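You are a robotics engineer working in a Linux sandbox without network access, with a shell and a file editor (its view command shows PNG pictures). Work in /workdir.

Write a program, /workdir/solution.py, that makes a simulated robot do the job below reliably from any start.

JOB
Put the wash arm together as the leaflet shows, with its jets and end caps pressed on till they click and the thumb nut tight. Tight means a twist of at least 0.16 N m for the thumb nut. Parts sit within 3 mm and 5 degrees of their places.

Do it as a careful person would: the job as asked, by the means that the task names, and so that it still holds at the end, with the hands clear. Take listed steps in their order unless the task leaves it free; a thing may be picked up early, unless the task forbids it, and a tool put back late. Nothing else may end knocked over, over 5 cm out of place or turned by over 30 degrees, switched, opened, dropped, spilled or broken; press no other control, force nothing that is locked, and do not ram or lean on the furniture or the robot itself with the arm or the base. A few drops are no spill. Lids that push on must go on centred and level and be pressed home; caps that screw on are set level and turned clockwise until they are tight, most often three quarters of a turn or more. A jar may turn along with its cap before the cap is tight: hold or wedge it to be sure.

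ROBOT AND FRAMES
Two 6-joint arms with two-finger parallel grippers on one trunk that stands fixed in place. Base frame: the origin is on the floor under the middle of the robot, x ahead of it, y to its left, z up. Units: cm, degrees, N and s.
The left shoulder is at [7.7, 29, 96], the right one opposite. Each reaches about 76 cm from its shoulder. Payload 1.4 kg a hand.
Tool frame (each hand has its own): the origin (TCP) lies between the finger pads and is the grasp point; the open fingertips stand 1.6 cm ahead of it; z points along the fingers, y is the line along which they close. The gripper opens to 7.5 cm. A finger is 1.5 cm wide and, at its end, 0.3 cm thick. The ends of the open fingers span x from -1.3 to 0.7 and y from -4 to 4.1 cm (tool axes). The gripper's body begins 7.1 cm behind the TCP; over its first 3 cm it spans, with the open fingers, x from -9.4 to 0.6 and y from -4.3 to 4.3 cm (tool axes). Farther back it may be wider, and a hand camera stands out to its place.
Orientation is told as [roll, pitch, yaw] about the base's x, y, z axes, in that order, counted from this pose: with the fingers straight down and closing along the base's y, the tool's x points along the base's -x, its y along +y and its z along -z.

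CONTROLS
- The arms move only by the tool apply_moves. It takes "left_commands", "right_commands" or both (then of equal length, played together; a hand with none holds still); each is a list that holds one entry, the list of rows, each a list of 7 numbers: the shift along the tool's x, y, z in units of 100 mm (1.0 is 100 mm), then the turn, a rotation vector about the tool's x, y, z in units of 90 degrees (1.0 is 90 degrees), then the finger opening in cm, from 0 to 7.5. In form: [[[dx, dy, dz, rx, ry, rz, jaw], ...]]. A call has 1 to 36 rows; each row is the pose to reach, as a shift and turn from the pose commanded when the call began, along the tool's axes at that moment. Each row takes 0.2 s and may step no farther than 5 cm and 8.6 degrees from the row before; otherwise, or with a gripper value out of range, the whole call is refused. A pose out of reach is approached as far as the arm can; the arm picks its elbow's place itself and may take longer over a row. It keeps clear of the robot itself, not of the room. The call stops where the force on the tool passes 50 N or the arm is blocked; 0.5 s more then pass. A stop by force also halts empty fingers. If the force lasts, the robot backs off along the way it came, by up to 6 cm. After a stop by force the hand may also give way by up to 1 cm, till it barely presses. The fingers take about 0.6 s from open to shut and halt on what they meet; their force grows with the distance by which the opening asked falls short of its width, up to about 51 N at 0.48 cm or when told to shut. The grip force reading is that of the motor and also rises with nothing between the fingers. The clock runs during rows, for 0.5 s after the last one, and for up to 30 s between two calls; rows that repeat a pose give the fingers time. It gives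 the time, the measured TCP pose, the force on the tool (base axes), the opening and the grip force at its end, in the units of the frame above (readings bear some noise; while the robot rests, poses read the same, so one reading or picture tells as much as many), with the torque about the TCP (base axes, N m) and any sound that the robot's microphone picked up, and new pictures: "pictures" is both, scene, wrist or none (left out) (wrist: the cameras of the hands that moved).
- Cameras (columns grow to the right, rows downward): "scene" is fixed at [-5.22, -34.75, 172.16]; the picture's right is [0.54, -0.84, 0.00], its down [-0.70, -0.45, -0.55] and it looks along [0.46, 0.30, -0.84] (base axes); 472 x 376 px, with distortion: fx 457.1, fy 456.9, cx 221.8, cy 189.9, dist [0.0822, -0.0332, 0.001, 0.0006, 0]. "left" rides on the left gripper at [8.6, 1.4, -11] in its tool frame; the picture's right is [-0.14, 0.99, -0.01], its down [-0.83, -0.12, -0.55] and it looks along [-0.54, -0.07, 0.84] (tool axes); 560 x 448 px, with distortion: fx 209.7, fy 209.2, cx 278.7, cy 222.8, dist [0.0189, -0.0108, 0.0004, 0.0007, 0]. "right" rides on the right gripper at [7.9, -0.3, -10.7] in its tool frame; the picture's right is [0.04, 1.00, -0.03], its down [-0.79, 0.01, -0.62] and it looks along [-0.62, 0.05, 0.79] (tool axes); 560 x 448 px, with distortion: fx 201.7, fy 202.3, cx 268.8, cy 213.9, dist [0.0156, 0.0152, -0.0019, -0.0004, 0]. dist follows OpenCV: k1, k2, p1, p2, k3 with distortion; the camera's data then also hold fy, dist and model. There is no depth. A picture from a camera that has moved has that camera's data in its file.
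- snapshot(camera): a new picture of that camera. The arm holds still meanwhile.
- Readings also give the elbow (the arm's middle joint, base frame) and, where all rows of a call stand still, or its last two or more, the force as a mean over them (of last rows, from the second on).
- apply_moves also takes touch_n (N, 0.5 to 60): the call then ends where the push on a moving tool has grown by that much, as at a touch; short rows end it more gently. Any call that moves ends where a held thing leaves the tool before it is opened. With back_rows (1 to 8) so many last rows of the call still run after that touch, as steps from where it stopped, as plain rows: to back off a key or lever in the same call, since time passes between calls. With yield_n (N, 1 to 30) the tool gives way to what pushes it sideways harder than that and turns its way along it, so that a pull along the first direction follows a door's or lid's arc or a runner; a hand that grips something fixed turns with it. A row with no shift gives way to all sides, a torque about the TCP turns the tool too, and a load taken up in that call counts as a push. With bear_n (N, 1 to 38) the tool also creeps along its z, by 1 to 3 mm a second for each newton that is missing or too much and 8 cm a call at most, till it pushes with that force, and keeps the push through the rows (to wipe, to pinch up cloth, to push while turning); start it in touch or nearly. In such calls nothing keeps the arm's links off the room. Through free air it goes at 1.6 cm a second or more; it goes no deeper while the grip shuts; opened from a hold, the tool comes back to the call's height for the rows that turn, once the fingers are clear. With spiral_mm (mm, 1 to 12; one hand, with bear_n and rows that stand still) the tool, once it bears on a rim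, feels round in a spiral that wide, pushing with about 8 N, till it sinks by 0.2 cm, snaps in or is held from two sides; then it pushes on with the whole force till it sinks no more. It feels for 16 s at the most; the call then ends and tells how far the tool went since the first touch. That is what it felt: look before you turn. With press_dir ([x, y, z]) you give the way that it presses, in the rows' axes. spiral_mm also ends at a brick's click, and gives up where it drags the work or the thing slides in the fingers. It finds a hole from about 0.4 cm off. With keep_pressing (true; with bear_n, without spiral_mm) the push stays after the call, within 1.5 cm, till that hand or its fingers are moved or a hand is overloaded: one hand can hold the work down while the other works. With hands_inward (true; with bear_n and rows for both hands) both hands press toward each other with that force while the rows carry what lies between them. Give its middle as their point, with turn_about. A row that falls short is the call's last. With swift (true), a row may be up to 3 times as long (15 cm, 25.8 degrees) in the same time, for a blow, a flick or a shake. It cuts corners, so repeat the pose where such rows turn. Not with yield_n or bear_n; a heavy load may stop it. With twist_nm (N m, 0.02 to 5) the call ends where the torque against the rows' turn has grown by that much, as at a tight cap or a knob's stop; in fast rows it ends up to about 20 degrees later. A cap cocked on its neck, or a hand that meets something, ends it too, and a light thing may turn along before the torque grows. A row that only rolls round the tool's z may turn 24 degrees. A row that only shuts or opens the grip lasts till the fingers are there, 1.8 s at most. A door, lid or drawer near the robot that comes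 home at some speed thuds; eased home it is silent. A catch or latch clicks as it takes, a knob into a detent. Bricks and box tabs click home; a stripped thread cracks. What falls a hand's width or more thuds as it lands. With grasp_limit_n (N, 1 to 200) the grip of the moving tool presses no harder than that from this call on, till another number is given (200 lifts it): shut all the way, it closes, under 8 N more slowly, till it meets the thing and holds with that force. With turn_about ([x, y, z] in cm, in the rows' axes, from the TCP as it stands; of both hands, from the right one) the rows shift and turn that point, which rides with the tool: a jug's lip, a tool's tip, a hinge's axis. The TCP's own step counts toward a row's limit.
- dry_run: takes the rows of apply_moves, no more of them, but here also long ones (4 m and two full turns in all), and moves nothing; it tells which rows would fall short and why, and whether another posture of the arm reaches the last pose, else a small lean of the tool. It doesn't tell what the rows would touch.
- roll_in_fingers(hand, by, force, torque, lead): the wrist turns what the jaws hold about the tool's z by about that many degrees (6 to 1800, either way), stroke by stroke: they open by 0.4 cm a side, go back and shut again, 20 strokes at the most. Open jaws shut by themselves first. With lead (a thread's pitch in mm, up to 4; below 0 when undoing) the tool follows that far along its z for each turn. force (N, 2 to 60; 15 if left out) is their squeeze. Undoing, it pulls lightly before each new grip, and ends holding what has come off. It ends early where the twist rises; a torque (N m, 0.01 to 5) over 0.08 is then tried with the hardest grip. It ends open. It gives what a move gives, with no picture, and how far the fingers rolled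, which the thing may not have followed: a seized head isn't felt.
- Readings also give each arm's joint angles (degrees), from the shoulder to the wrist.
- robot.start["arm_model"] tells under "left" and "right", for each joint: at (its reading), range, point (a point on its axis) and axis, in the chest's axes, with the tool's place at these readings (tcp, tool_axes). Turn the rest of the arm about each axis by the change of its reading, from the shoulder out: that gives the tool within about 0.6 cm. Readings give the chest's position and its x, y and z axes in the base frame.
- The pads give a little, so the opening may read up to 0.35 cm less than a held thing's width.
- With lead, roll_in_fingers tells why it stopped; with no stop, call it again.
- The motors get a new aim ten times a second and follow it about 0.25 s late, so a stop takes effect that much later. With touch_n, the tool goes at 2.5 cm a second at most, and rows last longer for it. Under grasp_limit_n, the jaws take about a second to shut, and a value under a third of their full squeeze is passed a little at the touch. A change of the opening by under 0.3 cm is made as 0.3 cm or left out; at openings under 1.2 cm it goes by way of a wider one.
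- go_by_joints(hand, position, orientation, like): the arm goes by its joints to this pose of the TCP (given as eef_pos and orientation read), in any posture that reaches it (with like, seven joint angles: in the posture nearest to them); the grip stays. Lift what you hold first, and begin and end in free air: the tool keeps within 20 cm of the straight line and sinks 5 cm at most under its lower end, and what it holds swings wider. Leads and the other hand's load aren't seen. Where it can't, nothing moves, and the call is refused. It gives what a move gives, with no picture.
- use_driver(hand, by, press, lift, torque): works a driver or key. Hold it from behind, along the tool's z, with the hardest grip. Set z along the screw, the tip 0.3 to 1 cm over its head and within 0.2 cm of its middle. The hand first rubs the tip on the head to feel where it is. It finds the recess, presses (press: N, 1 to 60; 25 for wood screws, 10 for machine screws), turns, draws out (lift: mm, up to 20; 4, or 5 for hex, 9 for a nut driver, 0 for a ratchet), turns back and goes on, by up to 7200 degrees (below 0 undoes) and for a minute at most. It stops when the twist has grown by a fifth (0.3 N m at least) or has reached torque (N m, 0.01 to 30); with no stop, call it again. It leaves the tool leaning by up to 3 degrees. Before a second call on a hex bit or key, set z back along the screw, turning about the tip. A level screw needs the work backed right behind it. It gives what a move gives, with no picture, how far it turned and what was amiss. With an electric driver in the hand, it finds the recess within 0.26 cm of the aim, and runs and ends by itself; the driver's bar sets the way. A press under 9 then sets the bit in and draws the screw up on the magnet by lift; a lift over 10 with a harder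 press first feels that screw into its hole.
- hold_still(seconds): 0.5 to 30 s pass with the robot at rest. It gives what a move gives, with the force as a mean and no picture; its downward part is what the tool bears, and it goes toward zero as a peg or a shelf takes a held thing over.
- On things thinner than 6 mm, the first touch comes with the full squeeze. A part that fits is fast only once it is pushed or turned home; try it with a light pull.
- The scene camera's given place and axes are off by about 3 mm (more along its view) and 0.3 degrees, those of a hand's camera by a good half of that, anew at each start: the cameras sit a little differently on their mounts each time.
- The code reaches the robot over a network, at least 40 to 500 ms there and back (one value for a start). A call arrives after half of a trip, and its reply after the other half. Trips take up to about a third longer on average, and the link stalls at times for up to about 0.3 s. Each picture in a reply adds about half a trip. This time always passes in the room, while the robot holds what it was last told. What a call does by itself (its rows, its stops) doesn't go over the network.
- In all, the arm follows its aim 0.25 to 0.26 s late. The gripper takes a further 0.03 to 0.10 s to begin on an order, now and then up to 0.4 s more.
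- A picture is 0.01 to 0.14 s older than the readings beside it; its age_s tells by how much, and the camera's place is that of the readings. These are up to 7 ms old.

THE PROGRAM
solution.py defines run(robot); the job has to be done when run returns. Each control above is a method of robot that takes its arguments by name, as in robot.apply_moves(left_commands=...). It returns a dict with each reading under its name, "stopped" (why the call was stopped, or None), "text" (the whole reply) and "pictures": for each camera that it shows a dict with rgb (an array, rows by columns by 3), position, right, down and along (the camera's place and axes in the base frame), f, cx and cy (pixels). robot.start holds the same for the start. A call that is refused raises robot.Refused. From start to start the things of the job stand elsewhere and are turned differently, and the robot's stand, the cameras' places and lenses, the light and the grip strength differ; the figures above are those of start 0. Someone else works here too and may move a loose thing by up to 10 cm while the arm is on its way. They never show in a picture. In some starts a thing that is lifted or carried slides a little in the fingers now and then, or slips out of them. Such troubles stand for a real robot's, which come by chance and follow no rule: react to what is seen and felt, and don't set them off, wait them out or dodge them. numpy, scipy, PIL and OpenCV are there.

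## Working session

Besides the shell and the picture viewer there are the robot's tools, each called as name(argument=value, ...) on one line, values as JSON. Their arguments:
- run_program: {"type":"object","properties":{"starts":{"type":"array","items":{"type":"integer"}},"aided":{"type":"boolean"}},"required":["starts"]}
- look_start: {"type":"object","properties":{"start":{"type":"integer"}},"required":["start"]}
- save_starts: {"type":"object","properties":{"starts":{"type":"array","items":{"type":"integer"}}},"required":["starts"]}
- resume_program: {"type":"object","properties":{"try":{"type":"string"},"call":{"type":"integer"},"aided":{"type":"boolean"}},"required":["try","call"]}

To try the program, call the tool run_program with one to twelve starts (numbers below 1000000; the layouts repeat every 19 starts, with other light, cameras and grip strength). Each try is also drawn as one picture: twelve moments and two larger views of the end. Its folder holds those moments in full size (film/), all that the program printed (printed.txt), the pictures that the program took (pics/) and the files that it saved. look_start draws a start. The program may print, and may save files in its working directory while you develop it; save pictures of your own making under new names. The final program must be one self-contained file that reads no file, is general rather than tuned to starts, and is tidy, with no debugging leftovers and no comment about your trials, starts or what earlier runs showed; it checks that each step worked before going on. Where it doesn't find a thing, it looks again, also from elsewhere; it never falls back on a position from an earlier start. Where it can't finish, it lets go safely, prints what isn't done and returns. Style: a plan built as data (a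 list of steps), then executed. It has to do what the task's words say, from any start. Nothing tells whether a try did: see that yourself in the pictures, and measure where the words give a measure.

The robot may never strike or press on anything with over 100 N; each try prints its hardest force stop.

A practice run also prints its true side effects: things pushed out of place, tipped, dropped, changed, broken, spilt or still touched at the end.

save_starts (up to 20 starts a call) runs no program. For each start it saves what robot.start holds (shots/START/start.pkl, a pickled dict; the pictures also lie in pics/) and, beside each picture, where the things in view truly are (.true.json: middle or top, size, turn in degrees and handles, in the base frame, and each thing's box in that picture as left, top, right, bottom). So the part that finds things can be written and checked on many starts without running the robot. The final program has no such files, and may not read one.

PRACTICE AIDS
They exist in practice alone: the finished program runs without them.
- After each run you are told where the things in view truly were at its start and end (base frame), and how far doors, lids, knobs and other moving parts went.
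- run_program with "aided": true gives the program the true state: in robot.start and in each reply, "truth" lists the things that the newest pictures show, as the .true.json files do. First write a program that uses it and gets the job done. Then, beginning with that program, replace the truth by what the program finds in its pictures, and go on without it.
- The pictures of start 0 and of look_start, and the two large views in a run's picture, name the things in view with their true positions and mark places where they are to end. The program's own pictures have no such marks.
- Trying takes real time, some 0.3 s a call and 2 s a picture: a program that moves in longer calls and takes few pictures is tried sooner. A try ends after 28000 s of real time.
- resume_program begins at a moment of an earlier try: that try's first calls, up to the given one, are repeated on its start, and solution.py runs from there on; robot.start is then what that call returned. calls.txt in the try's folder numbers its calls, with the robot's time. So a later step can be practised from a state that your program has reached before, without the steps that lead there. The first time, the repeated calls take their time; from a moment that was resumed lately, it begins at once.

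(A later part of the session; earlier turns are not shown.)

```bash
cd /workdir; sed -n 1,420p src/8_job.py
```

```text
# ---------------------------------------------------------------- the job

@dataclass(frozen=True)
class Step:
    """One step of the leaflet; one that brings a new part tells where along and above the wash arm it goes."""
    part: str
    means: str
    along: float = 0.0
    height: float = None


PLAN = [
    *(Step("wash jet", "click_on", along, DECK) for along in (4.8, 7.4, 10.0, -4.8, -7.4, -10.0)),
    *(Step("wide jet", "click_on", along, DECK) for along in (12.6, -12.6)),
    *(Step("end cap", "click_on", along, DECK) for along in (15.6, -15.6)),
    Step("bearing sleeve", "slide_on", 0.0, HUB_TOP),
    Step("rinse arm", "slide_on", 0.0, 4.4),
    Step("thrust ring", "slide_on", 0.0, 5.9),
    Step("rinse arm", "straighten"),
    Step("thumb nut", "start_on", 0.0, SPINDLE_TOP),
    Step("thumb nut", "tighten"),
    Step("rinse arm", "straighten"),
]
TIGHT = 0.16        # N m
MOST_TURNS = 14
ATTEMPTS = 11
MISHAPS = (Trouble, ValueError, LookupError)
RIM = (0.0, 0.65)   # ahead of and beside a mouth, like the places where it is felt for
FEELERS = [(0, 0), RIM, (0, 0), (0, 0), RIM, (-0.2, 0), (0.2, 0), RIM, (0, -0.2), (0, 0.2)]
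FIRST_LOOKS = [(36, 18), (44, 12), (47, 26), (38, 2), (50, 8), (36, -6), (44, -4), (32, 10)]
LOOKS = [(-14, 26), (-3, 30), (-10, 14), (-13, 36), (-23, 27), (4, 22), (2, 6), (-12, 3)]     # from the hub, on either side


def tight(twists):
    """Whether twist readings show the nut tight, allowing for the joints' friction and their scatter."""
    return sum(max(twist - TIGHT - 0.05, 0) for twist in twists) > 0.1


class Job:
    """Carries out the steps of the plan."""

    def __init__(self, robot):
        self.robot, self.world = robot, World(robot.start)
        self.arms = self.left, self.right = [Arm(robot, side, self.world) for side in ("left", "right")]
        self.left.other, self.right.other = self.right, self.left
        self.working, self.steps, self.doubts = set(self.arms), list(PLAN), []
        self.choice, self.failures, self.placed, self.turned = (), Counter(), False, 0.0
        for arm in self.arms:
            self.world.look(arm, robot.start["pictures"][arm.side])

    @property
    def wash_arm(self):
        return self.world.wash_arm

    def seat(self, step, height=None):
        return self.world.point(self.wash_arm, step.along, step.height if height is None else height)

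    def width_of(self, name):
        return 2 * SHAPES[name].radius * self.world.scale

    # ------------------------------------------------------------ looking

    def resting_pose(self, arm):
        """Where an arm is drawn back on its own side, clear of the work and of the other arm."""
        outward = np.sign(arm.links.base[1])
        room = self.world.point(self.wash_arm)[1] * outward + 15 if self.wash_arm else -6
        azimuth = outward * np.arcsin(np.clip(room / 22, -0.3, 0.42))
        return stance(arm.links.base + 17 * direction(azimuth) + 22 * UP, azimuth, 0)

    def park(self, arm):
        arm.travel(self.resting_pose(arm))
        self.working.discard(arm)

    def nearer(self, point):
        return min(self.arms, key=lambda arm: length(point - arm.links.base))

    def use(self, arm):
        for other in self.working - {arm}:
            self.park(other)
        self.working = {arm}

    def look_at(self, arm, spot):
        self.use(arm)
        offset = np.r_[spot[:2], 0] - arm.links.base
        reach, azimuth = np.clip(length(offset), 28, 48), bearing(offset)
        arm.jaw = 0.0
        arm.travel(stance(arm.links.base + reach * direction(azimuth) + 17 * UP, azimuth, 16 * DEG), look=True)

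    def look_beside(self, arm, ahead, aside):
        self.look_at(arm, self.world.point(self.wash_arm) + [ahead, aside * np.sign(arm.links.base[1]), 0])

    def look_closely(self, part, aside=0.0):
        """Looks at a part from just above it, if a hand gets there with ease."""
        point = self.world.point(part, 0, 6)
        arm = self.nearer(point)
        headings = arm.azimuth(point) + aside + np.radians([-20, 0, 20])
        ways = {lean: approach(arm, point, lean, 6, self.obstacles(arm, part), headings) for lean in LEANS}
        lean = min(ways, key=lambda lean: ways[lean].cost + 4 * lean)
        if ways[lean].cost < 12:
            self.use(arm)
            arm.jaw = 6.0
            arm.travel(stance(point, ways[lean].heading, lean), look=True)

    def search(self, wanted, looks):
        """Looks over the table until the wanted numbers of parts are known."""
        world = self.world

        def check_doubtful(numbers):
            for part in world.loose():
                if part in set(world.things) - checked and not part.trusted and world.lacks(part.name, numbers.get(part.name, 0)):
                    checked.add(part)
                    self.look_closely(part)

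        checked = set()
        while world.falls:
            spot = world.falls.pop()
            arm = self.nearer(spot)
            self.look_at(arm, spot - 3 * direction(arm.azimuth(spot)))
            check_doubtful(world.sought)
        for arm in sorted(self.arms, key=lambda arm: arm not in self.working):
            for look in looks:
                if any(world.lacks(*need) for need in wanted.items()):
                    self.look_beside(arm, *look)
            check_doubtful(wanted)

    def forget(self):
        self.world.forget()
        for arm in self.arms:
            arm.links.forget()

    def survey(self):
        """Maps the table and gauges both arms by it, anew if the pictures don't agree."""
        for again in range(3):
            if again:
                self.forget()
            for spot in FIRST_LOOKS * 2:
                if not self.world.found:
                    self.look_at(self.left if spot[1] > 0 else self.right, spot)
            if not self.world.found:
                raise Trouble("the wash arm was not found")
            for arm, looks in (self.left, [(0, 0)] + LOOKS[:3]), (self.right, [(-5, 5)] + LOOKS[2::-1]):
                for look in looks:
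                    self.look_beside(arm, *look)
            if not self.world.surprised:
                break
        self.world.surveyed = True
        self.search(self.world.sought, LOOKS[3:])

    # ------------------------------------------------------------ fetching

    def obstacles(self, arm, part):
        """The posts that an arm has to mind round a loose part."""
        resting = apply(self.resting_pose(arm.other), [-4.4, 0, 0])
        return np.vstack([self.world.posts(part), self.world.leaflet(), np.r_[resting[:2], 40, 8]])

    def to_part(self, arm, part, lean):
        headings = None
        if part.name == "rinse arm":
            headings = self.world.angle(part) + np.array([-15, 0, 15, 165, 180, 195]) * DEG
        elif not part.top[2]:
            headings = bearing(part.top) + np.radians([180 * (lean > 0)] if lean in TIPPING else [0, 90, 180, 270])
        point = self.world.point(part, 0, GRASP_HEIGHTS[part.name])
        return approach(arm, point, lean, self.width_of(part.name) + JAW_ROOM, self.obstacles(arm, part), headings)

    def to_seat(self, arm, step, lean):
        point, posts = self.seat(step, step.height + GRASP_HEIGHTS[step.part]), self.world.posts()
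        posts = posts[length(posts[:, :2] - point[:2]) > 0.5]
        return approach(arm, point, lean, self.width_of(step.part) + 0.6, posts,
                        facing=self.world.angle(self.wash_arm) - np.pi / 2)

    def fetch(self, step):
        """Picks up a part for a step, by way of the table and the other hand if that is easier."""
        steepest = LEANS[0 if step.along else 2]
        for relays in range(3):
            self.search({step.part: 1}, LOOKS)
            for part in self.world.loose(step.part):
                if part.trusted and not part.upright:
                    self.stand_up(part)
            ways = [(arm, lean) for arm in self.arms for lean in LEANS]
            taking = {(arm, lean, part): self.to_part(arm, part, lean).cost + ((lean - LEANS[0]) / (14 * DEG)) ** 2
                      + self.failures[arm, lean] + 2 * self.failures[arm, part]
                      for arm, lean in ways for part in self.world.loose(step.part) if part.trusted and part.upright}
            fitting = {(arm, lean): self.to_seat(arm, step, lean).cost + (max(lean - steepest, 0) / (9 * DEG)) ** 2
                       for arm, lean in ways}
            by_relay = min(taking.values(), default=np.inf) + min(fitting.values()) + 2.5
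            if by_relay == np.inf:
                raise Trouble(f"no {step.part} was found within reach")
            arm, lean, part = min(taking, key=lambda way: taking[way] + fitting[way[:2]])
            direct = taking[arm, lean, part] + fitting[arm, lean]
            if direct < by_relay + 5 * relays or step.part == "rinse arm":
                self.pick(arm, lean, part)
                return arm, self.to_seat(arm, step, lean).heading
            arm, lean, part = min(taking, key=taking.get)
            self.pick(arm, lean, part)
            self.hand_over(arm, [(arm, lean), min(fitting, key=fitting.get)])
        raise Trouble(f"no hand can bring the {step.part} to its place")

    def pick(self, arm, lean, part):
        world, width = self.world, self.width_of(part.name)
        self.use(arm)
        self.choice, heading, top = ((arm, lean), (arm, part)), self.to_part(arm, part, lean).heading, part.top

        def grasp_point():
            world.check(part)
            if part.top @ top < 0.8:
                raise Trouble(f"the {part.name} lies another way than it seemed to")
            return world.point(part, 0, GRASP_HEIGHTS[part.name])

        arm.jaw = width + JAW_ROOM
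        expected = world.point(part, 0, GRASP_HEIGHTS[part.name])
        arm.travel(stance(expected + 4.5 * UP, heading, lean), look=True)
        if length((grasp_point() - arm.pad())[:2]) > 1.2:
            heading = self.to_part(arm, part, lean).heading
            arm.travel(stance(grasp_point() + 4.5 * UP, heading, lean), look=True)
        arm.hover(stance(grasp_point() + 2.0 * UP, heading, lean))
        for _ in range(3):
            arm.hover(stance(grasp_point(), heading, lean))
            if length(grasp_point() - arm.pad()) < 0.2:
                break
        world.state.loosen(part, [0.15, 0.15, 0, 0.02])
        arm.grip(0, grasp_limit_n=200)
        world.state.observe(lambda: apply(inverse(arm.tool()), world.point(part, 0, GRASP_HEIGHTS[part.name]))[1],
                            arm.links.keys + [part], 0.0, 0.03)
        arm.look()
        if abs(arm.width + 0.11 - width) > (0.3 if part.upright else 0.6 * width) or part not in world.things:
            raise Trouble(f"the fingers didn't close on the {part.name}")
        world.attach(part, arm)
        arm.snapped = False
        arm.rise(4.0)

    def free_spots(self, part):
        """Places for a part on the table before the wash arm, and how far each is out of the way."""
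        hub, things = self.world.point(self.wash_arm), set(self.world.things) - {part}
        spots = [hub + [ahead, aside, 0] for ahead in range(-13, 0, 2) for aside in range(-16, 17, 2)]
        return [(spot, length(spot - hub) / 30 + max(STAND + 13 - spot[0], 0) ** 2 / 2) for spot in spots
                if min(self.world.gap(thing, spot) for thing in things) > 4.5]

    def put_down(self, arm, goal):
        """Lets go of the held part on the table, which it should meet at a given pose of the tool."""
        opening = self.width_of(arm.load.name) + 2 * JAW_ROOM
        arm.travel(shifted(goal, 2.5 * UP))
        arm.hover(shifted(goal, 0.5 * UP))
        arm.lower(arm.pad(), (arm.pad() - apply(goal, PAD))[2] + 0.4)
        self.world.put_down(arm.load)
        arm.release(opening)
        arm.rise(4.5, look=True)

    def hand_over(self, arm, ways):
        """Stands the held part on a bare spot that some arms reach well at their leans."""
        def stretch(spot):
            return sum(max(length(spot - hand.links.base) - 38 - lean / (2.3 * DEG), 0) ** 2 / 50 for hand, lean in ways)

        options = [(cost + stretch(spot), spot) for spot, cost in self.free_spots(arm.load)]
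        _, spot = min(options, key=lambda option: option[0])
        view = arm.travel(self.world.carrying(arm.load, spot + 6 * UP, arm.azimuth(spot)), look=True)
        _, spot = min(options, key=lambda option: option[0] + view.roughness(option[1]))
        self.put_down(arm, self.world.carrying(arm.load, spot, arm.azimuth(spot)))

    def tipping_places(self, arm, part):
        """Yields the cost, the pads' point and the heading of each free spot where an arm can lean both ways."""
        posts = self.obstacles(arm, part)
        for (spot, cost), aside in itertools.product(self.free_spots(part), (-1, 1)):
            point = spot + UP * (self.width_of(part.name) / 2 + 0.1)
            back = approach(arm, point, TIPPING[1], 5, posts, arm.azimuth(spot) + aside * np.radians([56, 68, 80, 92]))
            cost += back.cost + approach(arm, point, TIPPING[0], 5, posts, [back.heading]).cost
            if cost < np.inf:
                yield cost, point, back.heading

    def lay_down(self, arm, lean):
        """Puts a fallen part down at a new lean, on a bare spot where one of the arms can tip it further."""
        posts, options = self.obstacles(arm, arm.load), []
        for taker in self.arms:
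            for cost, point, heading in self.tipping_places(taker, arm.load):
                way = approach(arm, point, lean, 5, posts, [heading, heading + np.pi])
                options.append((cost + 2 * way.cost, point, way.heading))
        _, point, _ = min(options, key=lambda option: option[0])
        view = arm.travel(stance(point + 8 * UP, arm.azimuth(point), LEANS[0]), look=True)
        _, point, heading = min(options, key=lambda option: option[0] + view.roughness(option[1] * [1, 1, 0]))
        self.put_down(arm, stance(point, heading, lean))

    def stand_up(self, part):
        """Gets a fallen part back on its foot face by face, moving it first if the hand has no room to lean."""
        for _ in range(6):
            for aside in np.radians([0, -50, 50]):
                if part in self.world.things:
                    self.look_closely(part, aside)
            self.world.check(part)
            if part.upright:
                return
            room = {arm: min((place[0] for place in self.tipping_places(arm, part)), default=np.inf) for arm in self.arms}
            ways = {(arm, lean): self.to_part(arm, part, lean).cost + 2 * self.failures[arm, lean]
                    + (room[arm] if lean in TIPPING else min(room.values()) + 4 + lean)
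                    for arm in self.arms for lean in [*TIPPING, *LEANS]}
            arm, lean = min(ways, key=ways.get)
            if ways[arm, lean] == np.inf:
                return
            self.pick(arm, lean, part)
            self.lay_down(arm, TIPPING.sum() - lean if lean in TIPPING else lean)

    # ------------------------------------------------------------ fitting

    def shake_up(self, arm, angle=0.6 * DEG):
        """Allows for a push having moved the wash arm and bent the robot's arm a little."""
        self.world.state.loosen(self.wash_arm, [0.12, 0.12, 0, angle])
        self.world.state.loosen((arm.side, "field"), [0.06] * 3 + [0.1 * DEG] * 3)

    def line_up(self, arm, heading, mouth):
        """Holds the part just over a point, so that the shoulder alone brings it down on it."""
        world, part = self.world, arm.load
        looked = True
        for tries in range(20):
            foot = world.point(part)
            arc = arm.swing(foot)
            gap = foot[2] - mouth()[2]
            miss = mouth() - foot + arc / arc[2] * gap
            if not 0.2 < gap < 0.9 or length(miss) > 0.5:
                looked = arm.hover(world.carrying(part, mouth() + arc / arc[2] * 0.55, heading()))
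            elif length(miss) > 0.05 + 0.005 * tries:
                looked = arm.nudge(foot, miss)
            elif looked:
                break
            else:
                looked = arm.look()
        return world.point(part)[2] - mouth()[2]

    def carry_to(self, arm, heading, mouth):
        """Brings the held part over a point of the wash arm, and follows that if it has been moved."""
        world, wash_arm = self.world, self.wash_arm
        for height in (0, 0, 5, 0, 9, 0):
            spot = (world.point(wash_arm) - [height, 0, 0] if height else mouth()) * [1, 1, 0]
            above = spot + UP * (SPINDLE_TOP * world.scale + 2 + height)
            arm.travel(world.carrying(arm.load, above, heading()), look=True)
            if wash_arm.in_sight and length((spot - mouth())[:2]) < 1.5:
                return arm.travel(world.carrying(arm.load, mouth() + 2 * UP, heading()))
        raise Trouble("the wash arm isn't where it was")

    def touch_down(self, arm, heading, mouth, enough):
        """Sets the held part on a point with a light push; tells whether it got far enough below the point."""
        gap = self.line_up(arm, heading, mouth)
        arm.lower(self.world.point(arm.load), gap + 0.6)
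        for force in (5, 9):
            self.shake_up(arm)
            arm.bear(force, look=True)
            sunk = (mouth() - self.world.point(arm.load))[2]
            if not 0.35 * enough < sunk < enough:
                break
        return sunk > enough

    def gauge(self, arm, mouth):
        """Learns where the part sits in the fingers from its resting at a mouth's height."""
        world, part = self.world, arm.load
        world.state.loosen(part, [0.3, 0.3, 0.3, 0])
        arm.look()
        world.state.observe(lambda: (world.point(part) - mouth())[2], arm.links.keys + [part, "scale"], 0.0, 0.03)

    def set_on(self, arm, heading, mouth, depth):
        """Feels for a mouth with the held part; whenever that sinks in by a depth, yields whether this is sure."""
        self.carry_to(arm, lambda: heading, mouth)
        drift, gauged = np.zeros(3), False
        for feeler in FEELERS if depth > 0.5 else FEELERS[1:]:
            offset = turn(UP * heading)[:, :2] @ feeler
            enough = np.inf if feeler == RIM else 0.55 * depth
            if self.touch_down(arm, lambda: heading, lambda: mouth() + offset - drift, enough) or arm.snapped:
                yield gauged
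            else:
                drift[:2] = np.clip(drift + 0.6 * (self.world.point(arm.load) - mouth() - offset), -0.3, 0.3)[:2]
                self.gauge(arm, mouth)
                gauged = True
            self.shake_up(arm)
            arm.rise(mouth()[2] + 1.2 - self.world.point(arm.load)[2])
        raise Trouble(f"the {arm.load.name} doesn't find its seat")

    def click_on(self, step):
        arm, heading = self.fetch(step)
        bare = next(mark for mark in self.wash_arm.marks if mark[1] == step.along)
        depth = 0.28 if step.part == "end cap" else 0.7
        for sure in self.set_on(arm, heading, lambda: self.seat(step, NIPPLE_TOP), depth):
            self.press(arm, 28)
            if arm.snapped or sure:
                break
        self.leave(step, arm)
        for force in (36, 46, 46):
            if not arm.snapped:
                self.press_home(step, arm, force)
        if not arm.snapped:
            self.look_at(arm, self.seat(step))
            if (step.part, step.along, step.height) in self.wash_arm.missed:
                self.world.mark(bare)
                raise Trouble(f"the {step.part} didn't stay on")
            self.doubts.append(f"no click was heard from one {step.part}")

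    def press(self, arm, force):
        """Bears down harder by degrees, up to a force, until something clicks."""
        for share in (0.5, 0.75, 1.0):
            if not arm.snapped:
                arm.bear(share * force)

    def leave(self, step, arm):
        """Lets go of a fitted part."""
        self.world.fit(arm.load, step.along, step.height)
        self.placed = arm.snapped or not step.along
        self.shake_up(arm)
        arm.release(self.width_of(step.part) + (0.6 if step.along else JAW_ROOM))
        arm.rise(2.5 if step.along else self.seat(step, SPINDLE_TOP)[2] + 2.5 - arm.pad()[2], look=True)

    def set_finger_on(self, step, arm):
        """Sets the shut fingertips on the top of a fitted part."""
        rotation = arm.tool()[:3, :3]

        def above(height):
            top = self.seat(step, step.height + SHAPES[step.part].height)
            return pose(rotation, top + height * UP - rotation @ FINGERTIP)

        arm.hover(above(1.6))
        arm.hover(above(0.7))
        for _ in range(3):
            tip = apply(arm.tool(), FINGERTIP)
            arc, miss = arm.swing(tip), apply(above(0.15), FINGERTIP) - tip
            gap = -miss[2]
            miss += arc / arc[2] * gap
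```

```bash
cd /workdir; sed -n 421,700p src/8_job.py
```

```text
            if length(miss) < 0.1:
                break
            arm.nudge(tip, miss)
        arm.lower(tip, gap + 0.2)
        arm.bear(5)
        self.shake_up(arm)

    def press_home(self, step, arm, force):
        """Presses on a part's top till it clicks."""
        arm.grip(0)
        self.set_finger_on(step, arm)
        self.press(arm, force)
        arm.release(0)
        arm.rise(2.0, look=True)

    def slide_on(self, step):
        arm, heading = self.fetch(step)
        world, part = self.world, arm.load

        def mouth():
            return self.seat(step, SPINDLE_TOP)

        def crosswise():
            askew = wrap(world.angle(self.wash_arm) + np.pi / 2 - world.angle(part), np.pi)
            return heading_of(arm.tool()) + askew if step.part == "rinse arm" else heading

        self.carry_to(arm, crosswise, mouth)
        for _ in range(5):
            gap = self.line_up(arm, crosswise, mouth)
            arm.lower(world.point(part), gap + 0.4)
            for height in (SHAFT_TOP + 0.4, SHAFT_TOP - 1.0, step.height - 0.2):
                self.shake_up(arm)
                arm.settle(world.carrying(part, self.seat(step, height), crosswise()), rows=8)
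                if world.point(part)[2] > self.seat(step, max(height, step.height))[2] + 0.6:
                    break
            else:
                break
            arm.rise(mouth()[2] + 1.5 - world.point(part)[2], look=True)
        else:
            raise Trouble(f"the {step.part} doesn't go down the spindle")
        arm.bear(6, look=True)
        self.leave(step, arm)

    def straighten(self, step):
        """Checks that the rinse arm lies crosswise; if not, shuts the jaws on the line where it should lie."""
        world, rinse_arm = self.world, self.world.mounted(step.part)
        arm = self.nearer(world.point(rinse_arm))
        self.use(arm)
        for _ in range(12):
            askew = self.skew(arm, rinse_arm)
            if abs(askew) < 2.5 * DEG:
                return
            heading = arm.azimuth(world.point(rinse_arm))
            heading += wrap(world.angle(rinse_arm) - np.clip(askew, -12 * DEG, 12 * DEG) - heading, np.pi)
            for move, height in (arm.travel, 4.0), (arm.hover, 2.0), (arm.hover, 0.0), (arm.hover, 0.0):
                tube = world.point(rinse_arm, 0, GRASP_HEIGHTS[step.part]) - direction(heading) * 10.2 * world.scale
                move(stance(tube + height * UP, heading, LEANS[0]))
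            arm.grip(0, grasp_limit_n=10)
            arm.grip(7.5, grasp_limit_n=200)
            arm.rise(4.0)
        raise Trouble("the rinse arm doesn't stay crosswise")

    def skew(self, arm, rinse_arm):
        """Looks how far the rinse arm is from crosswise."""
        world, arm.jaw = self.world, 7.5
        for aside in np.radians([0, 30, -30]):
            hub = world.point(self.wash_arm)
            heading = arm.azimuth(hub) + aside
            view = arm.travel(stance(hub - 7 * direction(heading) + 14 * UP, heading, LEANS[0]), look=True)
            angle = view.tube(world.point(rinse_arm), world.scale)
            if angle is not None and self.wash_arm.in_sight:
                world.state.shift(rinse_arm, [0, 0, 0, angle - world.angle(rinse_arm)], 0)
                return wrap(angle - world.angle(self.wash_arm) - np.pi / 2, np.pi)
        raise Trouble("the rinse arm doesn't show")

    # ------------------------------------------------------------ the nut

    def start_on(self, step):
        arm, heading = self.fetch(step)
        next(self.set_on(arm, heading, lambda: self.seat(step), 0.45))
        self.leave(replace(step, height=self.world.point(arm.load)[2] / self.world.scale), arm)

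    def hold_down(self, arm):
        """Leaves a hand pressing on an end cap, so that the wash arm can't turn along; tells whether it could."""
        caps = [step for step in PLAN if step.part == "end cap"]
        posts = np.vstack([self.world.posts(), np.r_[self.world.point(self.wash_arm)[:2], 40, 10.5]])
        ways = {(cap, lean): approach(arm, self.seat(cap, DECK + 2.7), lean, 0, posts)
                for cap in caps for lean in [*LEANS, 50 * DEG]}
        cap, lean = min(ways, key=lambda way: ways[way].cost + ((way[1] - LEANS[1]) / (18 * DEG)) ** 2)
        if ways[cap, lean].cost == np.inf:
            return False
        self.use(arm)
        arm.jaw = 0.0
        for height in (10, 6):
            arm.travel(stance(self.seat(cap, DECK + height), ways[cap, lean].heading, lean), look=True)
        if len(self.wash_arm.missed) > len(self.wash_arm.seen):
            raise Trouble("the wash arm isn't where it was")
        self.set_finger_on(cap, arm)
        arm.bear(12, look=True)
        if length(apply(arm.tool(), FINGERTIP) - self.seat(cap, DECK + SHAPES[cap.part].height)) > 1.1:
            raise Trouble("the fingers slid off the end cap")
        return True

    def let_up(self, arm):
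        """Lifts the hand that held the wash arm down, and checks that it has stayed on its cap."""
        before = arm.pad()
        arm.note(arm.other.reply)
        sunk = (before - arm.pad())[2]
        arm.release(0)
        arm.rise(4.0 + sunk)
        if sunk > 1:
            raise Trouble("the wash arm slid from under the fingers")

    def sweep(self, arm, lean, point):
        """The headings, in clockwise order, that an arm takes with ease round a point."""
        hand, others = gripper_points(arm, 6), cKDTree(apply(arm.other.tool(), gripper_points(arm.other, 0)))

        def easy(heading):
            tool = stance(point, heading, lean)
            return others.query(apply(tool, hand))[0].min() > 3 and arm.posture(tool, least_bend=40) is not None

        headings = arm.azimuth(point) + np.arange(85, -86, -10) * DEG
        return max((list(run) for fits, run in itertools.groupby(headings, easy) if fits), key=len, default=[])

    def take_hold(self, arm, part, lean, heading):
        """Shuts the fingers on a part that sits on the spindle, without pushing it aside."""
        def middle():
            return self.world.point(part, 0, GRASP_HEIGHTS[part.name])

        for _ in range(4):
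            self.shake_up(arm)
            arm.hover(stance(middle(), heading, lean))
            if length(middle() - arm.pad()) < 0.3:
                break
        for _ in range(3):
            if length((middle() - arm.pad())[:2]) > 0.08:
                arm.nudge(arm.pad(), middle() - arm.pad())
        arm.grip(0, grasp_limit_n=35)
        if abs(arm.width + 0.11 - self.width_of(part.name)) > 0.35:
            raise Trouble(f"the fingers didn't close on the {part.name}")

    def tighten(self, step):
        """Runs the nut down stroke by stroke while the other hand holds the wash arm."""
        world, nut = self.world, self.world.mounted(step.part)

        def middle():
            return world.point(nut, 0, GRASP_HEIGHTS[nut.name])

        arm = self.nearer(middle())
        held = self.hold_down(arm.other)
        self.working.add(arm)
        if not held:
            self.use(arm)
        lean = max(LEANS, key=lambda lean: len(self.sweep(arm, lean, middle())) - lean / (5 * DEG))
        self.choice, spare = ("sweep",), self.failures["sweep"]
        arm.jaw = opening = self.width_of(nut.name) + 2 * JAW_ROOM
        arm.travel(stance(middle() + 3 * UP, self.sweep(arm, lean, middle())[spare], lean), look=True)
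        twists, most = [], self.turned + MOST_TURNS * 2 * np.pi
        while not tight(twists) and len(twists) < 15:
            if self.turned > most:
                raise Trouble("the thumb nut doesn't come down on its seat")
            headings = self.sweep(arm, lean, middle())
            headings = headings[spare:len(headings) - spare]
            back = [heading for heading in headings[::-1] if wrap(heading - heading_of(arm.tool())) > 15 * DEG]
            arm.play([arm.nearest(stance(middle(), heading, lean)) - arm.droop for heading in back])
            self.take_hold(arm, nut, lean, headings[0])
            stood = self.stroke(arm, nut, headings[0] - headings[-1], 0 if held else 5)
            twists = twists + stood if stood else []
            arm.release(opening)
        self.shake_up(arm, 8 * DEG)
        arm.rise(4.0, look=True)
        if held:
            self.let_up(arm.other)
        if world.state[nut][2] > SHAFT_TOP * world.scale + 0.35:
            if spare < 2:
                raise Trouble("the thumb nut sticks before it is down")
            self.doubts.append("the thumb nut seems not to be right down")
        if not tight(twists):
            self.doubts.append(f"the fingers slip on the thumb nut at a twist of {np.median(twists):.2f} N m")

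    def stroke(self, arm, nut, angle, force):
        """Turns the nut on by an angle, or hard against its seat; gives the twists that it stood there."""
        world, twists = self.world, []
        while angle > 3 * DEG and len(twists) < 5 and not tight(twists):
            bit = min(angle, (6 if twists else 30) * DEG)
            push = 0 if twists else 6 if self.turned < 4 * np.pi else 3
            arm.wind(world.point(nut, 0, GRASP_HEIGHTS[nut.name]), bit, max(force, push))
            angle, self.turned = angle - bit, self.turned + bit
            twists = twists + [arm.twist()] if max(twists[-1:] + [arm.twist()]) > 0.115 else []
            if not twists:
                sinking = min(PITCH * bit / (2 * np.pi), world.state[nut][2] - SHAFT_TOP * world.scale)
                world.state.shift(nut, [0, 0, -sinking, 0], [0, 0, 0.015, 0])
            elif len(twists) == 1 and not tight(twists):
                arm.grip(0, grasp_limit_n=200)
        return twists

    # ------------------------------------------------------------ the whole

    def recover(self, step):
        """Gets the working hands free and clear after a mishap."""
        for arm in self.working:
            with suppress(*MISHAPS):
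                if not arm.in_step:
                    arm.back_off()
            with suppress(*MISHAPS):
                if arm.load is None:
                    arm.release(max(arm.jaw, arm.width + 1))
                elif arm.snapped:
                    self.leave(step, arm)
            with suppress(*MISHAPS):
                arm.rise(4.0, look=True)
            with suppress(*MISHAPS):
                if arm.load and arm.load.upright:
                    self.hand_over(arm, [(arm, LEANS[0])])
                elif arm.load:
                    self.lay_down(arm, LEANS[0])

    def do(self, step):
        """Carries out a step, another way if it fails, and mapping the table anew if it fails again."""
        self.world.sought = Counter(step.part for step in self.steps if step.height)
        self.failures.clear()
        for attempt in range(ATTEMPTS):
            try:
                self.choice, self.placed = (), False
                if attempt % 4 == 3:
                    self.forget()
                if not self.world.surveyed:
                    self.survey()
                return getattr(self, step.means)(step)
            except MISHAPS as mishap:
                print(f"{step.part}: {mishap}")
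                self.failures.update(self.choice)
                self.recover(step)
                if self.placed:
                    return None
        raise Trouble(f"gave up on the {step.part}")


def run(robot):
    job = Job(robot)
    try:
        while job.steps:
            job.do(job.steps[0])
            job.steps.pop(0)
    except Trouble as trouble:
        undone = ", ".join(f"{step.means.replace('_', ' ')} {step.part}" for step in job.steps)
        print(f"Stopped: {trouble}. Not done: {undone}.")
    for doubt in job.doubts:
        print(f"Not sure: {doubt}.")
    for arm in list(job.working):
        with suppress(*MISHAPS):
            job.park(arm)
```

```bash
cd /workdir; cat src/5_world.py
```

```text
# ---------------------------------------------------------------- the things on the table

@dataclass(eq=False)
class Thing:
    """A rigid thing; the filter holds its foot's x, y, z and its angle under this key."""
    name: str
    marks: list                     # (shape, place along the thing, height)
    holder: object = None           # the arm that carries it, or the wash arm that it sits on
    grip: np.ndarray = None         # from the table frame at the grasp to tool axes
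    unsettled: bool = True          # whether it is open if it stands on a tray or on the table
    trust: float = 0.0
    votes: np.ndarray = field(default_factory=lambda: 4.0 * (ATTITUDES[:, 2] > 0))
    seen: list = field(default_factory=list)    # its marks found in the last picture
    missed: list = field(default_factory=list)  # those that should have been found

    @property
    def top(self):
        return ATTITUDES[self.votes.argmax()]

    @property
    def upright(self):
        return self.top[2] > 0

    @property
    def trusted(self):
        return self.trust > 1.2

    @property
    def in_sight(self):
        return len(self.seen) >= max(3, 2 * len(self.missed))


class World:
    """All that is known of the table and the things on it."""

    def __init__(self, start):
        self.state, self.things = Filter(), []
        self.sought = Counter(list(SHAPES))     # the parts that are still needed
        self.falls = []                         # where parts have gone missing
        self.usual_table = start["chest position"][2] - 22
        self.forget()

    def forget(self):
        """Keeps only what the wash arm carries, and where it was last."""
        for thing in self.loose():
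            self.remove(thing)
        self.state.add("table", self.usual_table, [2.0])
        self.state.add("scale", 1, [0.05])
        self.found = self.surprised = self.surveyed = False

    @property
    def scale(self):
        return self.state["scale"][0]

    @property
    def wash_arm(self):
        return next((thing for thing in self.things if thing.name == "wash arm"), None)

    def mounted(self, name):
        return next(thing for thing in self.things if thing.name == name and thing.holder is self.wash_arm)

    def loose(self, name=None):
        return [thing for thing in self.things
                if thing.holder is None and thing.name != "wash arm" and name in (None, thing.name)]

    def lacks(self, name, number):
        return sum(thing.name == name and thing.trusted for thing in self.things) < number

    def frame(self, thing):
        """The frame in which the filter holds a thing."""
        if thing.holder is None:
            return np.eye(4)
        if isinstance(thing.holder, Thing):
            block = self.state[thing.holder]
            return pose(turn(UP * block[3]), block[:3])
        return thing.holder.tool() @ thing.grip

    def angle(self, thing):
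        return bearing(self.frame(thing)[:3, :3] @ direction(self.state[thing][3]))

    def point(self, thing, along=0.0, height=0.0):
        """A point of a thing, given at the thing's nominal size, in the table frame."""
        block = self.state[thing]
        point = block[:3] + self.scale * (direction(block[3]) * along + UP * height)
        return point if thing.holder is None else apply(self.frame(thing), point)

    def centre(self, thing, mark):
        kind, along, height = mark
        return self.point(thing, along, height + SHAPES[kind].centre)

    def add(self, name, foot, angle=0.0, marks=None):
        thing = Thing(name, list(marks or ROWS.get(name, [(name, 0.0, 0.0)])))
        self.things.append(thing)
        self.guess(thing, foot, angle)
        return thing

    def guess(self, thing, foot, angle):
        height, spread = (0.0, 0.0) if thing.name == "wash arm" else (0.8 * TRAY_FLOOR, 0.2)
        self.state.add(thing, np.r_[foot[:2], height, angle], [3, 3, spread, 0.2])
        thing.unsettled = True

    def remove(self, thing):
        self.things.remove(thing)
        self.state.drop(thing)

    def attach(self, thing, arm):
        """From now on the thing rides with an arm's tool."""
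        grip = inverse(arm.tool())

        def carried():
            frame, block = inverse(arm.tool() @ grip), self.state[thing]
            return np.r_[apply(frame, block[:3]), block[3] + frame[1, 0]]

        self.state.redefine(thing, carried, arm.links.keys + [thing])
        thing.holder, thing.grip, arm.load = arm, grip, thing

    def detach(self, thing):
        self.state.redefine(thing, lambda: np.r_[self.point(thing), self.angle(thing)],
                            thing.holder.links.keys + [thing])
        thing.holder.load = thing.holder = None

    def put_down(self, thing):
        """From now on a held part is on the table; one that wasn't upright may have tipped any way."""
        pad = thing.holder.pad()
        self.detach(thing)
        if not thing.upright:
            self.state.shift(thing, np.r_[pad * [1, 1, 0] - self.point(thing), 0], [0.7, 0.7, 0, 0])
        self.state.loosen(thing, [0.1, 0.1, 0.3, 0])
        self.settle(thing, 0.0)
        thing.votes /= 10

    def lose(self, thing):
        """Gives up a part that has left the fingers or its place, and notes where to look for it."""
        self.falls.append(self.point(thing))
        if thing.holder:
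            self.detach(thing)
        self.remove(thing)

    def fit(self, thing, along, height):
        """From now on a held part belongs to the wash arm."""
        self.detach(thing)
        if thing.name in ("rinse arm", "thumb nut"):
            angle = self.angle(thing) - self.angle(self.wash_arm)
            self.state.add(thing, [0, 0, height * self.scale, angle], [0.04, 0.04, 0.1, 2 * DEG])
            thing.holder, thing.marks = self.wash_arm, [] if thing.name in ROWS else thing.marks
            return
        self.remove(thing)
        if along:
            self.mark((thing.name, along, height))

    def mark(self, mark):
        """Notes what now shows at a place along the wash arm."""
        self.wash_arm.marks = [other for other in self.wash_arm.marks if other[1] != mark[1]] + [mark]

    def carrying(self, thing, foot, heading):
        """The tool pose at a heading that holds a thing upright with its foot at a point."""
        at_grasp = inverse(thing.grip)
        spin = turn(UP * (heading - heading_of(at_grasp)))
        return pose(spin, foot - spin @ self.state[thing][:3]) @ at_grasp

    def look(self, arm, picture):
        """Takes in a picture of an arm's camera."""
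        view = View(picture, arm.mount(), arm.width)
        if arm.load is None and arm.width > 2.5 and arm.pad()[2] > 4.5:
            self.sight_fingers(arm, view)
        view.pose = arm.tool() @ arm.mount()
        if arm.load and arm.load.upright:
            self.follow_slip(arm, view)
        blobs = view.blobs()
        for thing in self.things:
            thing.seen, thing.missed = [], []
        marks = self.expected(view, self.things if self.found else self.loose(), 0.8)
        score, seeds = self.match(arm, view, blobs, marks)
        if self.found:
            firm = self.state.cov.copy()
            self.state.loosen(self.wash_arm, [1.2, 1.2, 0, 4 * DEG])
            pushed_score, pushed_seeds = self.match(arm, view, blobs, marks)
            self.state.cov, seeds = (self.state.cov, pushed_seeds) if pushed_score > score + 5 else (firm, seeds)
        self.vote(arm, view, marks, seeds)
        self.take_in(arm, view, marks, seeds)
        if self.found and len(self.wash_arm.missed) > max(len(self.wash_arm.seen), 2):
            self.surprised = True
        self.weed(view)
        self.find_bars(arm, view, blobs)
        self.find_parts(arm, view, blobs)
        self.settle_levels()
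        return view

    def sight_fingers(self, arm, view):
        """Learns from the open fingertips how the camera sits on the hand."""
        tips = {side: view.fingertip(side, arm.width) for side in (-1, 1)}
        tips = {side: pixel for side, pixel in tips.items() if pixel is not None}

        def pixels():
            view.pose = arm.mount()
            return view.project([finger_corners(side, arm.width, FINGER)[2] for side in tips])

        if len(tips) == 2:
            self.state.observe(pixels, [(arm.side, "mount")], list(tips.values()), 0.6)

    def follow_slip(self, arm, view):
        """Moves a held thing to where it shows, if it has slid in the fingers."""
        thing, mark = arm.load, arm.load.marks[0]
        seed = view.project(self.centre(thing, mark))
        pixel = view.measure(mark[0], self.point(thing), self.scale, seed, search=8, least=0.72, sure=True)
        if pixel is not None and length(pixel - seed) > 1.2:
            self.state.loosen(thing, [0.08, 0.08, 0.4, 0.03])
            self.state.observe(*self.predictor(arm, view, [(thing, mark)]), pixel, 0.7)

    def expected(self, view, things, plainness=0.0):
        marks = [(thing, mark, self.centre(thing, mark)) for thing in things for mark in thing.marks
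                 if thing.upright or not thing.holder]
        return [(thing, mark) for thing, mark, centre in marks
                if view.plainness(mark[0], centre) > plainness and view.shows(centre + CIRCLE[::12] * 0.2).any()]

    def predictor(self, arm, view, marks):
        """A function that gives the marks' pixels, and the blocks that it reads."""
        def pixels():
            view.pose = arm.tool() @ arm.mount()
            return view.project([self.centre(thing, mark) for thing, mark in marks])

        things = [thing for thing, _ in marks]
        return pixels, arm.links.keys + ["scale"] + things + [t.holder for t in things if isinstance(t.holder, Thing)]

    def match(self, arm, view, blobs, marks):
        if not marks:
            return 0.0, []
        pixels, jacobian = self.state.linearise(*self.predictor(arm, view, marks))
        noise = [0.6 + 0.15 * view.sharpness(self.centre(*pair)) for pair in marks]
        candidates = [blobs[mark[0]][:0 if thing is arm.load else None] for thing, mark in marks]
        return associate(pixels.reshape(-1, 2), jacobian @ self.state.cov @ jacobian.T, candidates, np.array(noise))

    def vote(self, arm, view, marks, seeds):
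        """Judges which way up the part is that lies under the open fingers."""
        for (thing, _), (seed, _) in zip(marks, seeds):
            offset, top = arm.pad() - self.point(thing), thing.top
            if not (arm.load or thing.holder or thing.name in ROWS) and 2 < offset[2] < 9 and length(offset[:2]) < 2.5:
                thing.votes = 0.8 * thing.votes + view.attitudes(thing.name, self.point(thing), self.scale, seed)
                self.state.loosen(thing, np.array([0.5, 0.5, 0.2, 0]) * min(length(thing.top - top), 1))

    def take_in(self, arm, view, marks, seeds):
        """Measures marks near their seed pixels, the nearest first, and updates the filter."""
        free, found = view.free.copy(), []
        ranges = [view.distance(self.centre(*pair)) for pair in marks]
        for index in np.argsort(ranges):
            (thing, mark), (seed, slack) = marks[index], seeds[index]
            if slack == np.inf:
                continue
            kind, foot = mark[0], self.point(thing, *mark[1:])
            known = thing is arm.load or (thing.trusted and ranges[index] < 22)
            search = 2 + (0 if SHAPES[kind].steel else min(1.5 * slack, 5))
            pixel = view.measure(kind, foot, self.scale, seed, thing.top, free, search, sure=known)
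            outline = view.circles(kind, foot, self.scale, thing.top) + seed - view.project(self.centre(thing, mark))
            clear = sample(free, outline).mean()
            faint = SHAPES[kind].steel and view.plainness(kind, foot) < 1.3
            if pixel is not None:
                sigma = (0.2 + 0.01 * ranges[index]) * (3 - 2 * clear) + 0.2 * faint * view.sharpness(foot)
                found.append((marks[index], pixel, [sigma]))
            elif clear > 0.8:
                thing.missed.append(mark)
            if not SHAPES[kind].steel and (pixel is not None or thing.holder):
                edge = np.int32(hull(outline).round())
                cv2.polylines(cv2.fillConvexPoly(free, edge, 0), [edge], True, 0, 3)
        if found:
            pairs, pixels, sigmas = zip(*found)
            fits = self.state.observe(*self.predictor(arm, view, pairs), pixels, np.array(sigmas))
            for (thing, mark), fit in zip(pairs, fits):
                (thing.seen if fit else thing.missed).append(mark)
        view.pose = arm.tool() @ arm.mount()

    def weed(self, view):
        """Drops the loose things that don't show where they should, or where another shows."""
        for thing in self.loose():
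            foot = self.point(thing)
            if thing.seen or thing.missed:
                weight = min(2, 30 / view.distance(foot)) ** 2
                thing.trust = min(thing.trust + (1 if len(thing.seen) > len(thing.missed) else -0.7) * weight, 8)
            doubled = any(other.seen and other.trust > thing.trust * bool(thing.seen) and self.gap(other, foot) < 0.15
                          for other in self.loose() if thing.name not in ROWS)
            if thing.trust < 0 or doubled:
                self.remove(thing)

    def find_row(self, arm, view, blobs, name, marks, last_angle):
        """Searches a whole picture for the wash arm or the rinse arm; gives its middle and angle."""
        heights = {kind: height + SHAPES[kind].centre for kind, _, height in marks}
        points = np.vstack([view.ground(blobs[kind], height) for kind, height in heights.items()])
        rows = []
        for middle, angle in find_rows(points, sorted({along for _, along, _ in marks}), 0.2):
            angle = last_angle + wrap(angle - last_angle, np.pi)
            trial = self.add(name, middle, angle, marks)
            pairs = self.expected(view, [trial])
            score, seeds = self.match(arm, view, blobs, pairs)
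            count = sum(view.measure(mark[0], self.point(trial, *mark[1:]), self.scale, seed) is not None
                        for (_, mark), (seed, _) in zip(pairs, seeds))
            self.remove(trial)
            if count >= 0.8 * len(marks):
                rows.append((score, middle, angle))
        return max(rows, key=lambda row: row[0])[1:] if rows else None

    def find_bars(self, arm, view, blobs):
        """Finds the wash arm and the rinse arm where they are unknown or have been moved."""
        for name in ["wash arm"] + ["rinse arm"] * ("rinse arm" in self.sought):
            thing = next((thing for thing in self.things if thing.name == name), None)
            if thing and (thing.holder or len(thing.seen) > 2 * len(thing.missed)):
                continue
            last = (thing.marks, self.angle(thing)) if thing else (ROWS[name], np.pi / 2)
            row = self.find_row(arm, view, blobs, name, *last)
            if row is None:
                continue
            if thing is None:
                thing = self.add(name, *row)
            elif thing is self.wash_arm and not self.found or len(thing.missed) > 1:
                self.guess(thing, *row)
            elif length((row[0] - self.point(thing))[:2]) > 2.0:
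                self.guess(thing, *row)
                self.surprised = True
            else:
                continue
            self.found |= thing is self.wash_arm
            thing.trust, thing.seen, thing.missed = 3, [], []
            marks = self.expected(view, [thing])
            self.take_in(arm, view, marks, self.match(arm, view, blobs, marks)[1])
            for other in self.loose():
                if other is not thing and self.gap(thing, self.point(other)) < 0:
                    self.remove(other)

    def find_parts(self, arm, view, blobs):
        """Adds the small parts that a picture shows where none was known; strays may lie anywhere and any way up."""
        marks, seeds = [], []
        for kind, shape in SHAPES.items():
            if shape.steel or kind in ROWS or kind not in self.sought:
                continue
            stray = self.surveyed and not arm.load and self.lacks(kind, self.sought[kind])
            for seed, centre in zip(blobs[kind], view.ground(blobs[kind], TRAY_FLOOR + shape.centre)):
                foot = centre - UP * shape.centre
                near = [t for t in self.things if t.holder is None and self.gap(t, foot) < 0.8 * shape.radius
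                        and not (stray and t.in_sight)]
                if view.distance(foot) > 45 or any(t.name in ROWS or not t.missed for t in near):
                    continue
                pixel, votes = view.measure(kind, foot, self.scale, seed, least=0.68 if shape.flat else 0.75), None
                if stray and view.distance(foot) < 36 and not self.explained(view, seed, marks):
                    if view.measure(kind, foot, self.scale, seed, ATTITUDES[-1], least=0.15) is not None:
                        votes = view.attitudes(kind, foot, self.scale, seed)
                        pixel = view.measure(kind, foot, self.scale, seed, ATTITUDES[votes.argmax()], search=4, least=0.72)
                if pixel is not None and not self.explained(view, pixel, marks):
                    for thing in near:
                        self.remove(thing)
                    thing = self.add(kind, view.ground(pixel, TRAY_FLOOR + shape.centre)[0])
                    thing.trust = min(2, 30 / view.distance(foot)) ** 2 / 2
                    thing.votes = thing.votes if votes is None else votes / 2
                    if stray and self.gap(self.wash_arm, foot) < 2:
                        self.state.shift(thing, [0, 0, 0.5, 0], [0, 0, 1, 0])
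                        thing.unsettled = False
                    marks.append((thing, thing.marks[0]))
                    seeds.append((pixel, 0))
        self.take_in(arm, view, marks, seeds)

    def explained(self, view, pixel, new_marks):
        """Whether a pixel lies on a part that is accounted for."""
        marks = new_marks + [(thing, mark) for thing in self.things
                             for mark in (thing.marks if thing.holder or thing.name in ROWS else thing.seen)
                             if not SHAPES[mark[0]].steel]
        outlines = (view.circles(mark[0], self.point(thing, *mark[1:]), self.scale) for thing, mark in marks)
        return any(cv2.pointPolygonTest(hull(outline), tuple(pixel), True) > -1 for outline in outlines)

    def gap(self, thing, point):
        """The level distance from a thing's edge to a point."""
        half, radius = FOOTPRINTS.get(thing.name) or (0.0, SHAPES[thing.name].radius)
        offset, axis = (point - self.point(thing)) * [1, 1, 0], direction(self.angle(thing))
        along = np.clip(offset @ axis, -half * self.scale, half * self.scale)
        return length(offset - np.multiply.outer(along, axis)) - radius * self.scale

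    def settle_levels(self):
        """Sets loose things on the tray's floor or on the table once it is sure which."""
        for thing in self.loose():
            odds = TRAY_FLOOR * (self.state[thing][2] - TRAY_FLOOR / 2) / self.state.sigma(thing)[2] ** 2
            if thing.unsettled and abs(odds) > 7:
                self.settle(thing, TRAY_FLOOR * (odds > 0))

    def settle(self, thing, level):
        self.state.observe(lambda: self.state[thing][2], [thing], level, 0.02)
        thing.unsettled = False

    def check(self, part):
        if part in self.things and len(part.missed) > len(part.seen):
            self.lose(part)
        if part not in self.things:
            raise Trouble(f"the {part.name} isn't where it was")

    def leaflet(self):
        """Posts for the room behind the wash arm that is left to the leaflet."""
        return [np.r_[self.point(self.wash_arm)[:2] + [21, aside], 14, 4] for aside in range(-14, 15, 4)]

    def posts(self, without=None):
        """All that stands on the table, as rows of x, y, top and radius of upright cylinders."""
        rows = [[0, 0, 0, 0]]
        for thing in self.things:
            if thing is without or thing.holder not in (None, self.wash_arm):
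                continue
            posts = [(along, height + SHAPES[kind].height, SHAPES[kind].radius) for kind, along, height in thing.marks]
            rows += [np.r_[self.point(thing, along, top), radius * self.scale]
                     for along, top, radius in posts + BODIES.get(thing.name, [])]
        return np.array(rows)
```

```bash
cd /workdir; ls runs/026_start41 | head -20; cat runs/026_start41/printed.txt | cut -c1-200 | head -50; cat dev/x_drop.py; grep -n "STEP\|=====" runs/026_start41/trace.txt | head -40
```

```text
calls.txt
dbg
film
film.png
log.pkl
pics
printed.txt
solution.py
trace.txt
wash jet: the wash jet slipped out of the fingers
wash jet: the wash jet slipped out of the fingers
wide jet: the wide jet slipped out of the fingers
wide jet: the wide jet slipped out of the fingers
end cap: the end cap slipped out of the fingers
end cap: the end cap isn't where it was
end cap: the end cap lies another way than it seemed to
end cap: stopped in row 8 (right hand): the arm was blocked (forearm on something outside); the commanded pose is now the measured one
end cap: stopped in row 11 (right hand): the arm was blocked; the commanded pose is now the measured one
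end cap: stopped in row 13 (right hand): the arm was blocked (forearm on something outside); the commanded pose is now the measured one
GAVE UP
end cap: stopped in row 13 (right hand): the arm was blocked (forearm on something outside); the commanded pose is now the measured one
end cap: stopped in row 13 (right hand): the arm was blocked (forearm on something outside); the commanded pose is now the measured one
end cap: stopped in row 13 (right hand): the arm was blocked (forearm on something outside); the commanded pose is now the measured one
end cap: stopped in row 8 (right hand): the arm was blocked (forearm on something outside); the commanded pose is now the measured one
end cap: stopped in row 13 (right hand): the arm was blocked (forearm on something outside); the commanded pose is now the measured one
end cap: stopped in row 13 (right hand): the arm was blocked (forearm on something outside); the commanded pose is now the measured one
GAVE UP
bearing sleeve: stopped in row 11 (right hand): the arm was blocked (forearm on something outside); the commanded pose is now the measured one
bearing sleeve: stopped in row 13 (right hand): the arm was blocked (forearm on something outside); the commanded pose is now the measured one
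bearing sleeve: stopped in row 13 (right hand): the arm was blocked (forearm on something outside); the commanded pose is now the measured one
bearing sleeve: stopped in row 8 (right hand): the arm was blocked (forearm on something outside); the commanded pose is now the measured one
bearing sleeve: the fingers didn't close on the bearing sleeve
bearing sleeve: the bearing sleeve isn't where it was
GAVE UP
rinse arm: the rinse arm isn't where it was
rinse arm: the rinse arm isn't where it was
rinse arm: the rinse arm slipped out of the fingers
rinse arm: the rinse arm isn't where it was
rinse arm: the rinse arm isn't where it was
rinse arm: the rinse arm isn't where it was
GAVE UP
thrust ring: the thrust ring slipped out of the fingers
thrust ring: stopped in row 13 (right hand): the arm was blocked; the commanded pose is now the measured one
thrust ring: stopped in row 13 (right hand): the arm was blocked; the commanded pose is now the measured one
thrust ring: stopped in row 9 (right hand): the arm was blocked (forearm on something outside); the commanded pose is now the measured one
thrust ring: stopped in row 13 (right hand): the arm was blocked (forearm on something outside); the commanded pose is now the measured one
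thrust ring: stopped in row 12 (right hand): the arm was blocked; the commanded pose is now the measured one
GAVE UP
                                                  ~^^^^^^^^^^
  File "solution.py", line 1829, in straighten
    world, rinse_arm = self.world, self.world.mounted(step.part)
                                   ~~~~~~~~~~~~~~~~~~^^^^^^^^^^^
  File "solution.py", line 727, in mounted
    return next(thing for thing in self.things if thing.name == name and thing.holder is self.wash_arm)
StopIteration

END calls 787 pics 384 t 2006 real 2382 cpu 290
# dev only: let the part of some steps fall once
_rng=np.random.default_rng(int(_time.time()*1000)%99999);_dropped=set()
_ct=Job.carry_to
def _ct2(s,arm,heading,mouth):
    k=len(PLAN)-len(s.steps)
    if k in DROPS and k not in _dropped:
        _dropped.add(k)
        if _rng.random()<.4 and k<10:
            _ct(s,arm,heading,mouth);p=arm.pad()+np.r_[_rng.normal(0,.5,2),_rng.uniform(-1,1)]
        else:
            u=_rng.uniform(.1,.9);p=arm.pad()*u+mouth()*(1-u);p[2]=_rng.uniform(6,10)
        arm.travel(stance(p,arm.azimuth(p),_rng.uniform(5,45)*DEG));print('   DROP at',arm.pad());L=arm.load;arm.load=None;arm.grip(5);arm.load=L;arm.grip(0)
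    return _ct(s,arm,heading,mouth)
Job.carry_to=_ct2
_d3=Job.do
def _d4(s,step):
    if len(PLAN)-len(s.steps)>LAST: return
    try: _d3(s,step)
    except Trouble as e: print('GAVE UP',e)
Job.do=_d4
ATTEMPTS=5
3:=== STEP 0 wash jet@4.8 call 0 t 0 scale 1.000
29:=== STEP 1 wash jet@7.4 call 35 t 95 scale 0.927
83:=== STEP 2 wash jet@10.0 call 112 t 316 scale 0.926
107:=== STEP 3 wash jet@-4.8 call 148 t 408 scale 0.925
130:=== STEP 4 wash jet@-7.4 call 184 t 496 scale 0.926
165:=== STEP 5 wash jet@-10.0 call 237 t 622 scale 0.927
197:=== STEP 6 wide jet@12.6 call 281 t 735 scale 0.928
248:=== STEP 7 wide jet@-12.6 call 352 t 930 scale 0.929
284:=== STEP 8 end cap@15.6 call 405 t 1059 scale 0.929
358:=== STEP 9 end cap@-15.6 call 492 t 1304 scale 0.935
415:=== STEP 10 bearing sleeve@0.0 call 568 t 1478 scale 0.933
473:=== STEP 11 rinse arm@0.0 call 640 t 1645 scale 0.935
540:=== STEP 12 thrust ring@0.0 call 706 t 1827 scale 0.931
603:=== STEP 13 rinse arm@0.0 call 787 t 2006 scale 0.934
```

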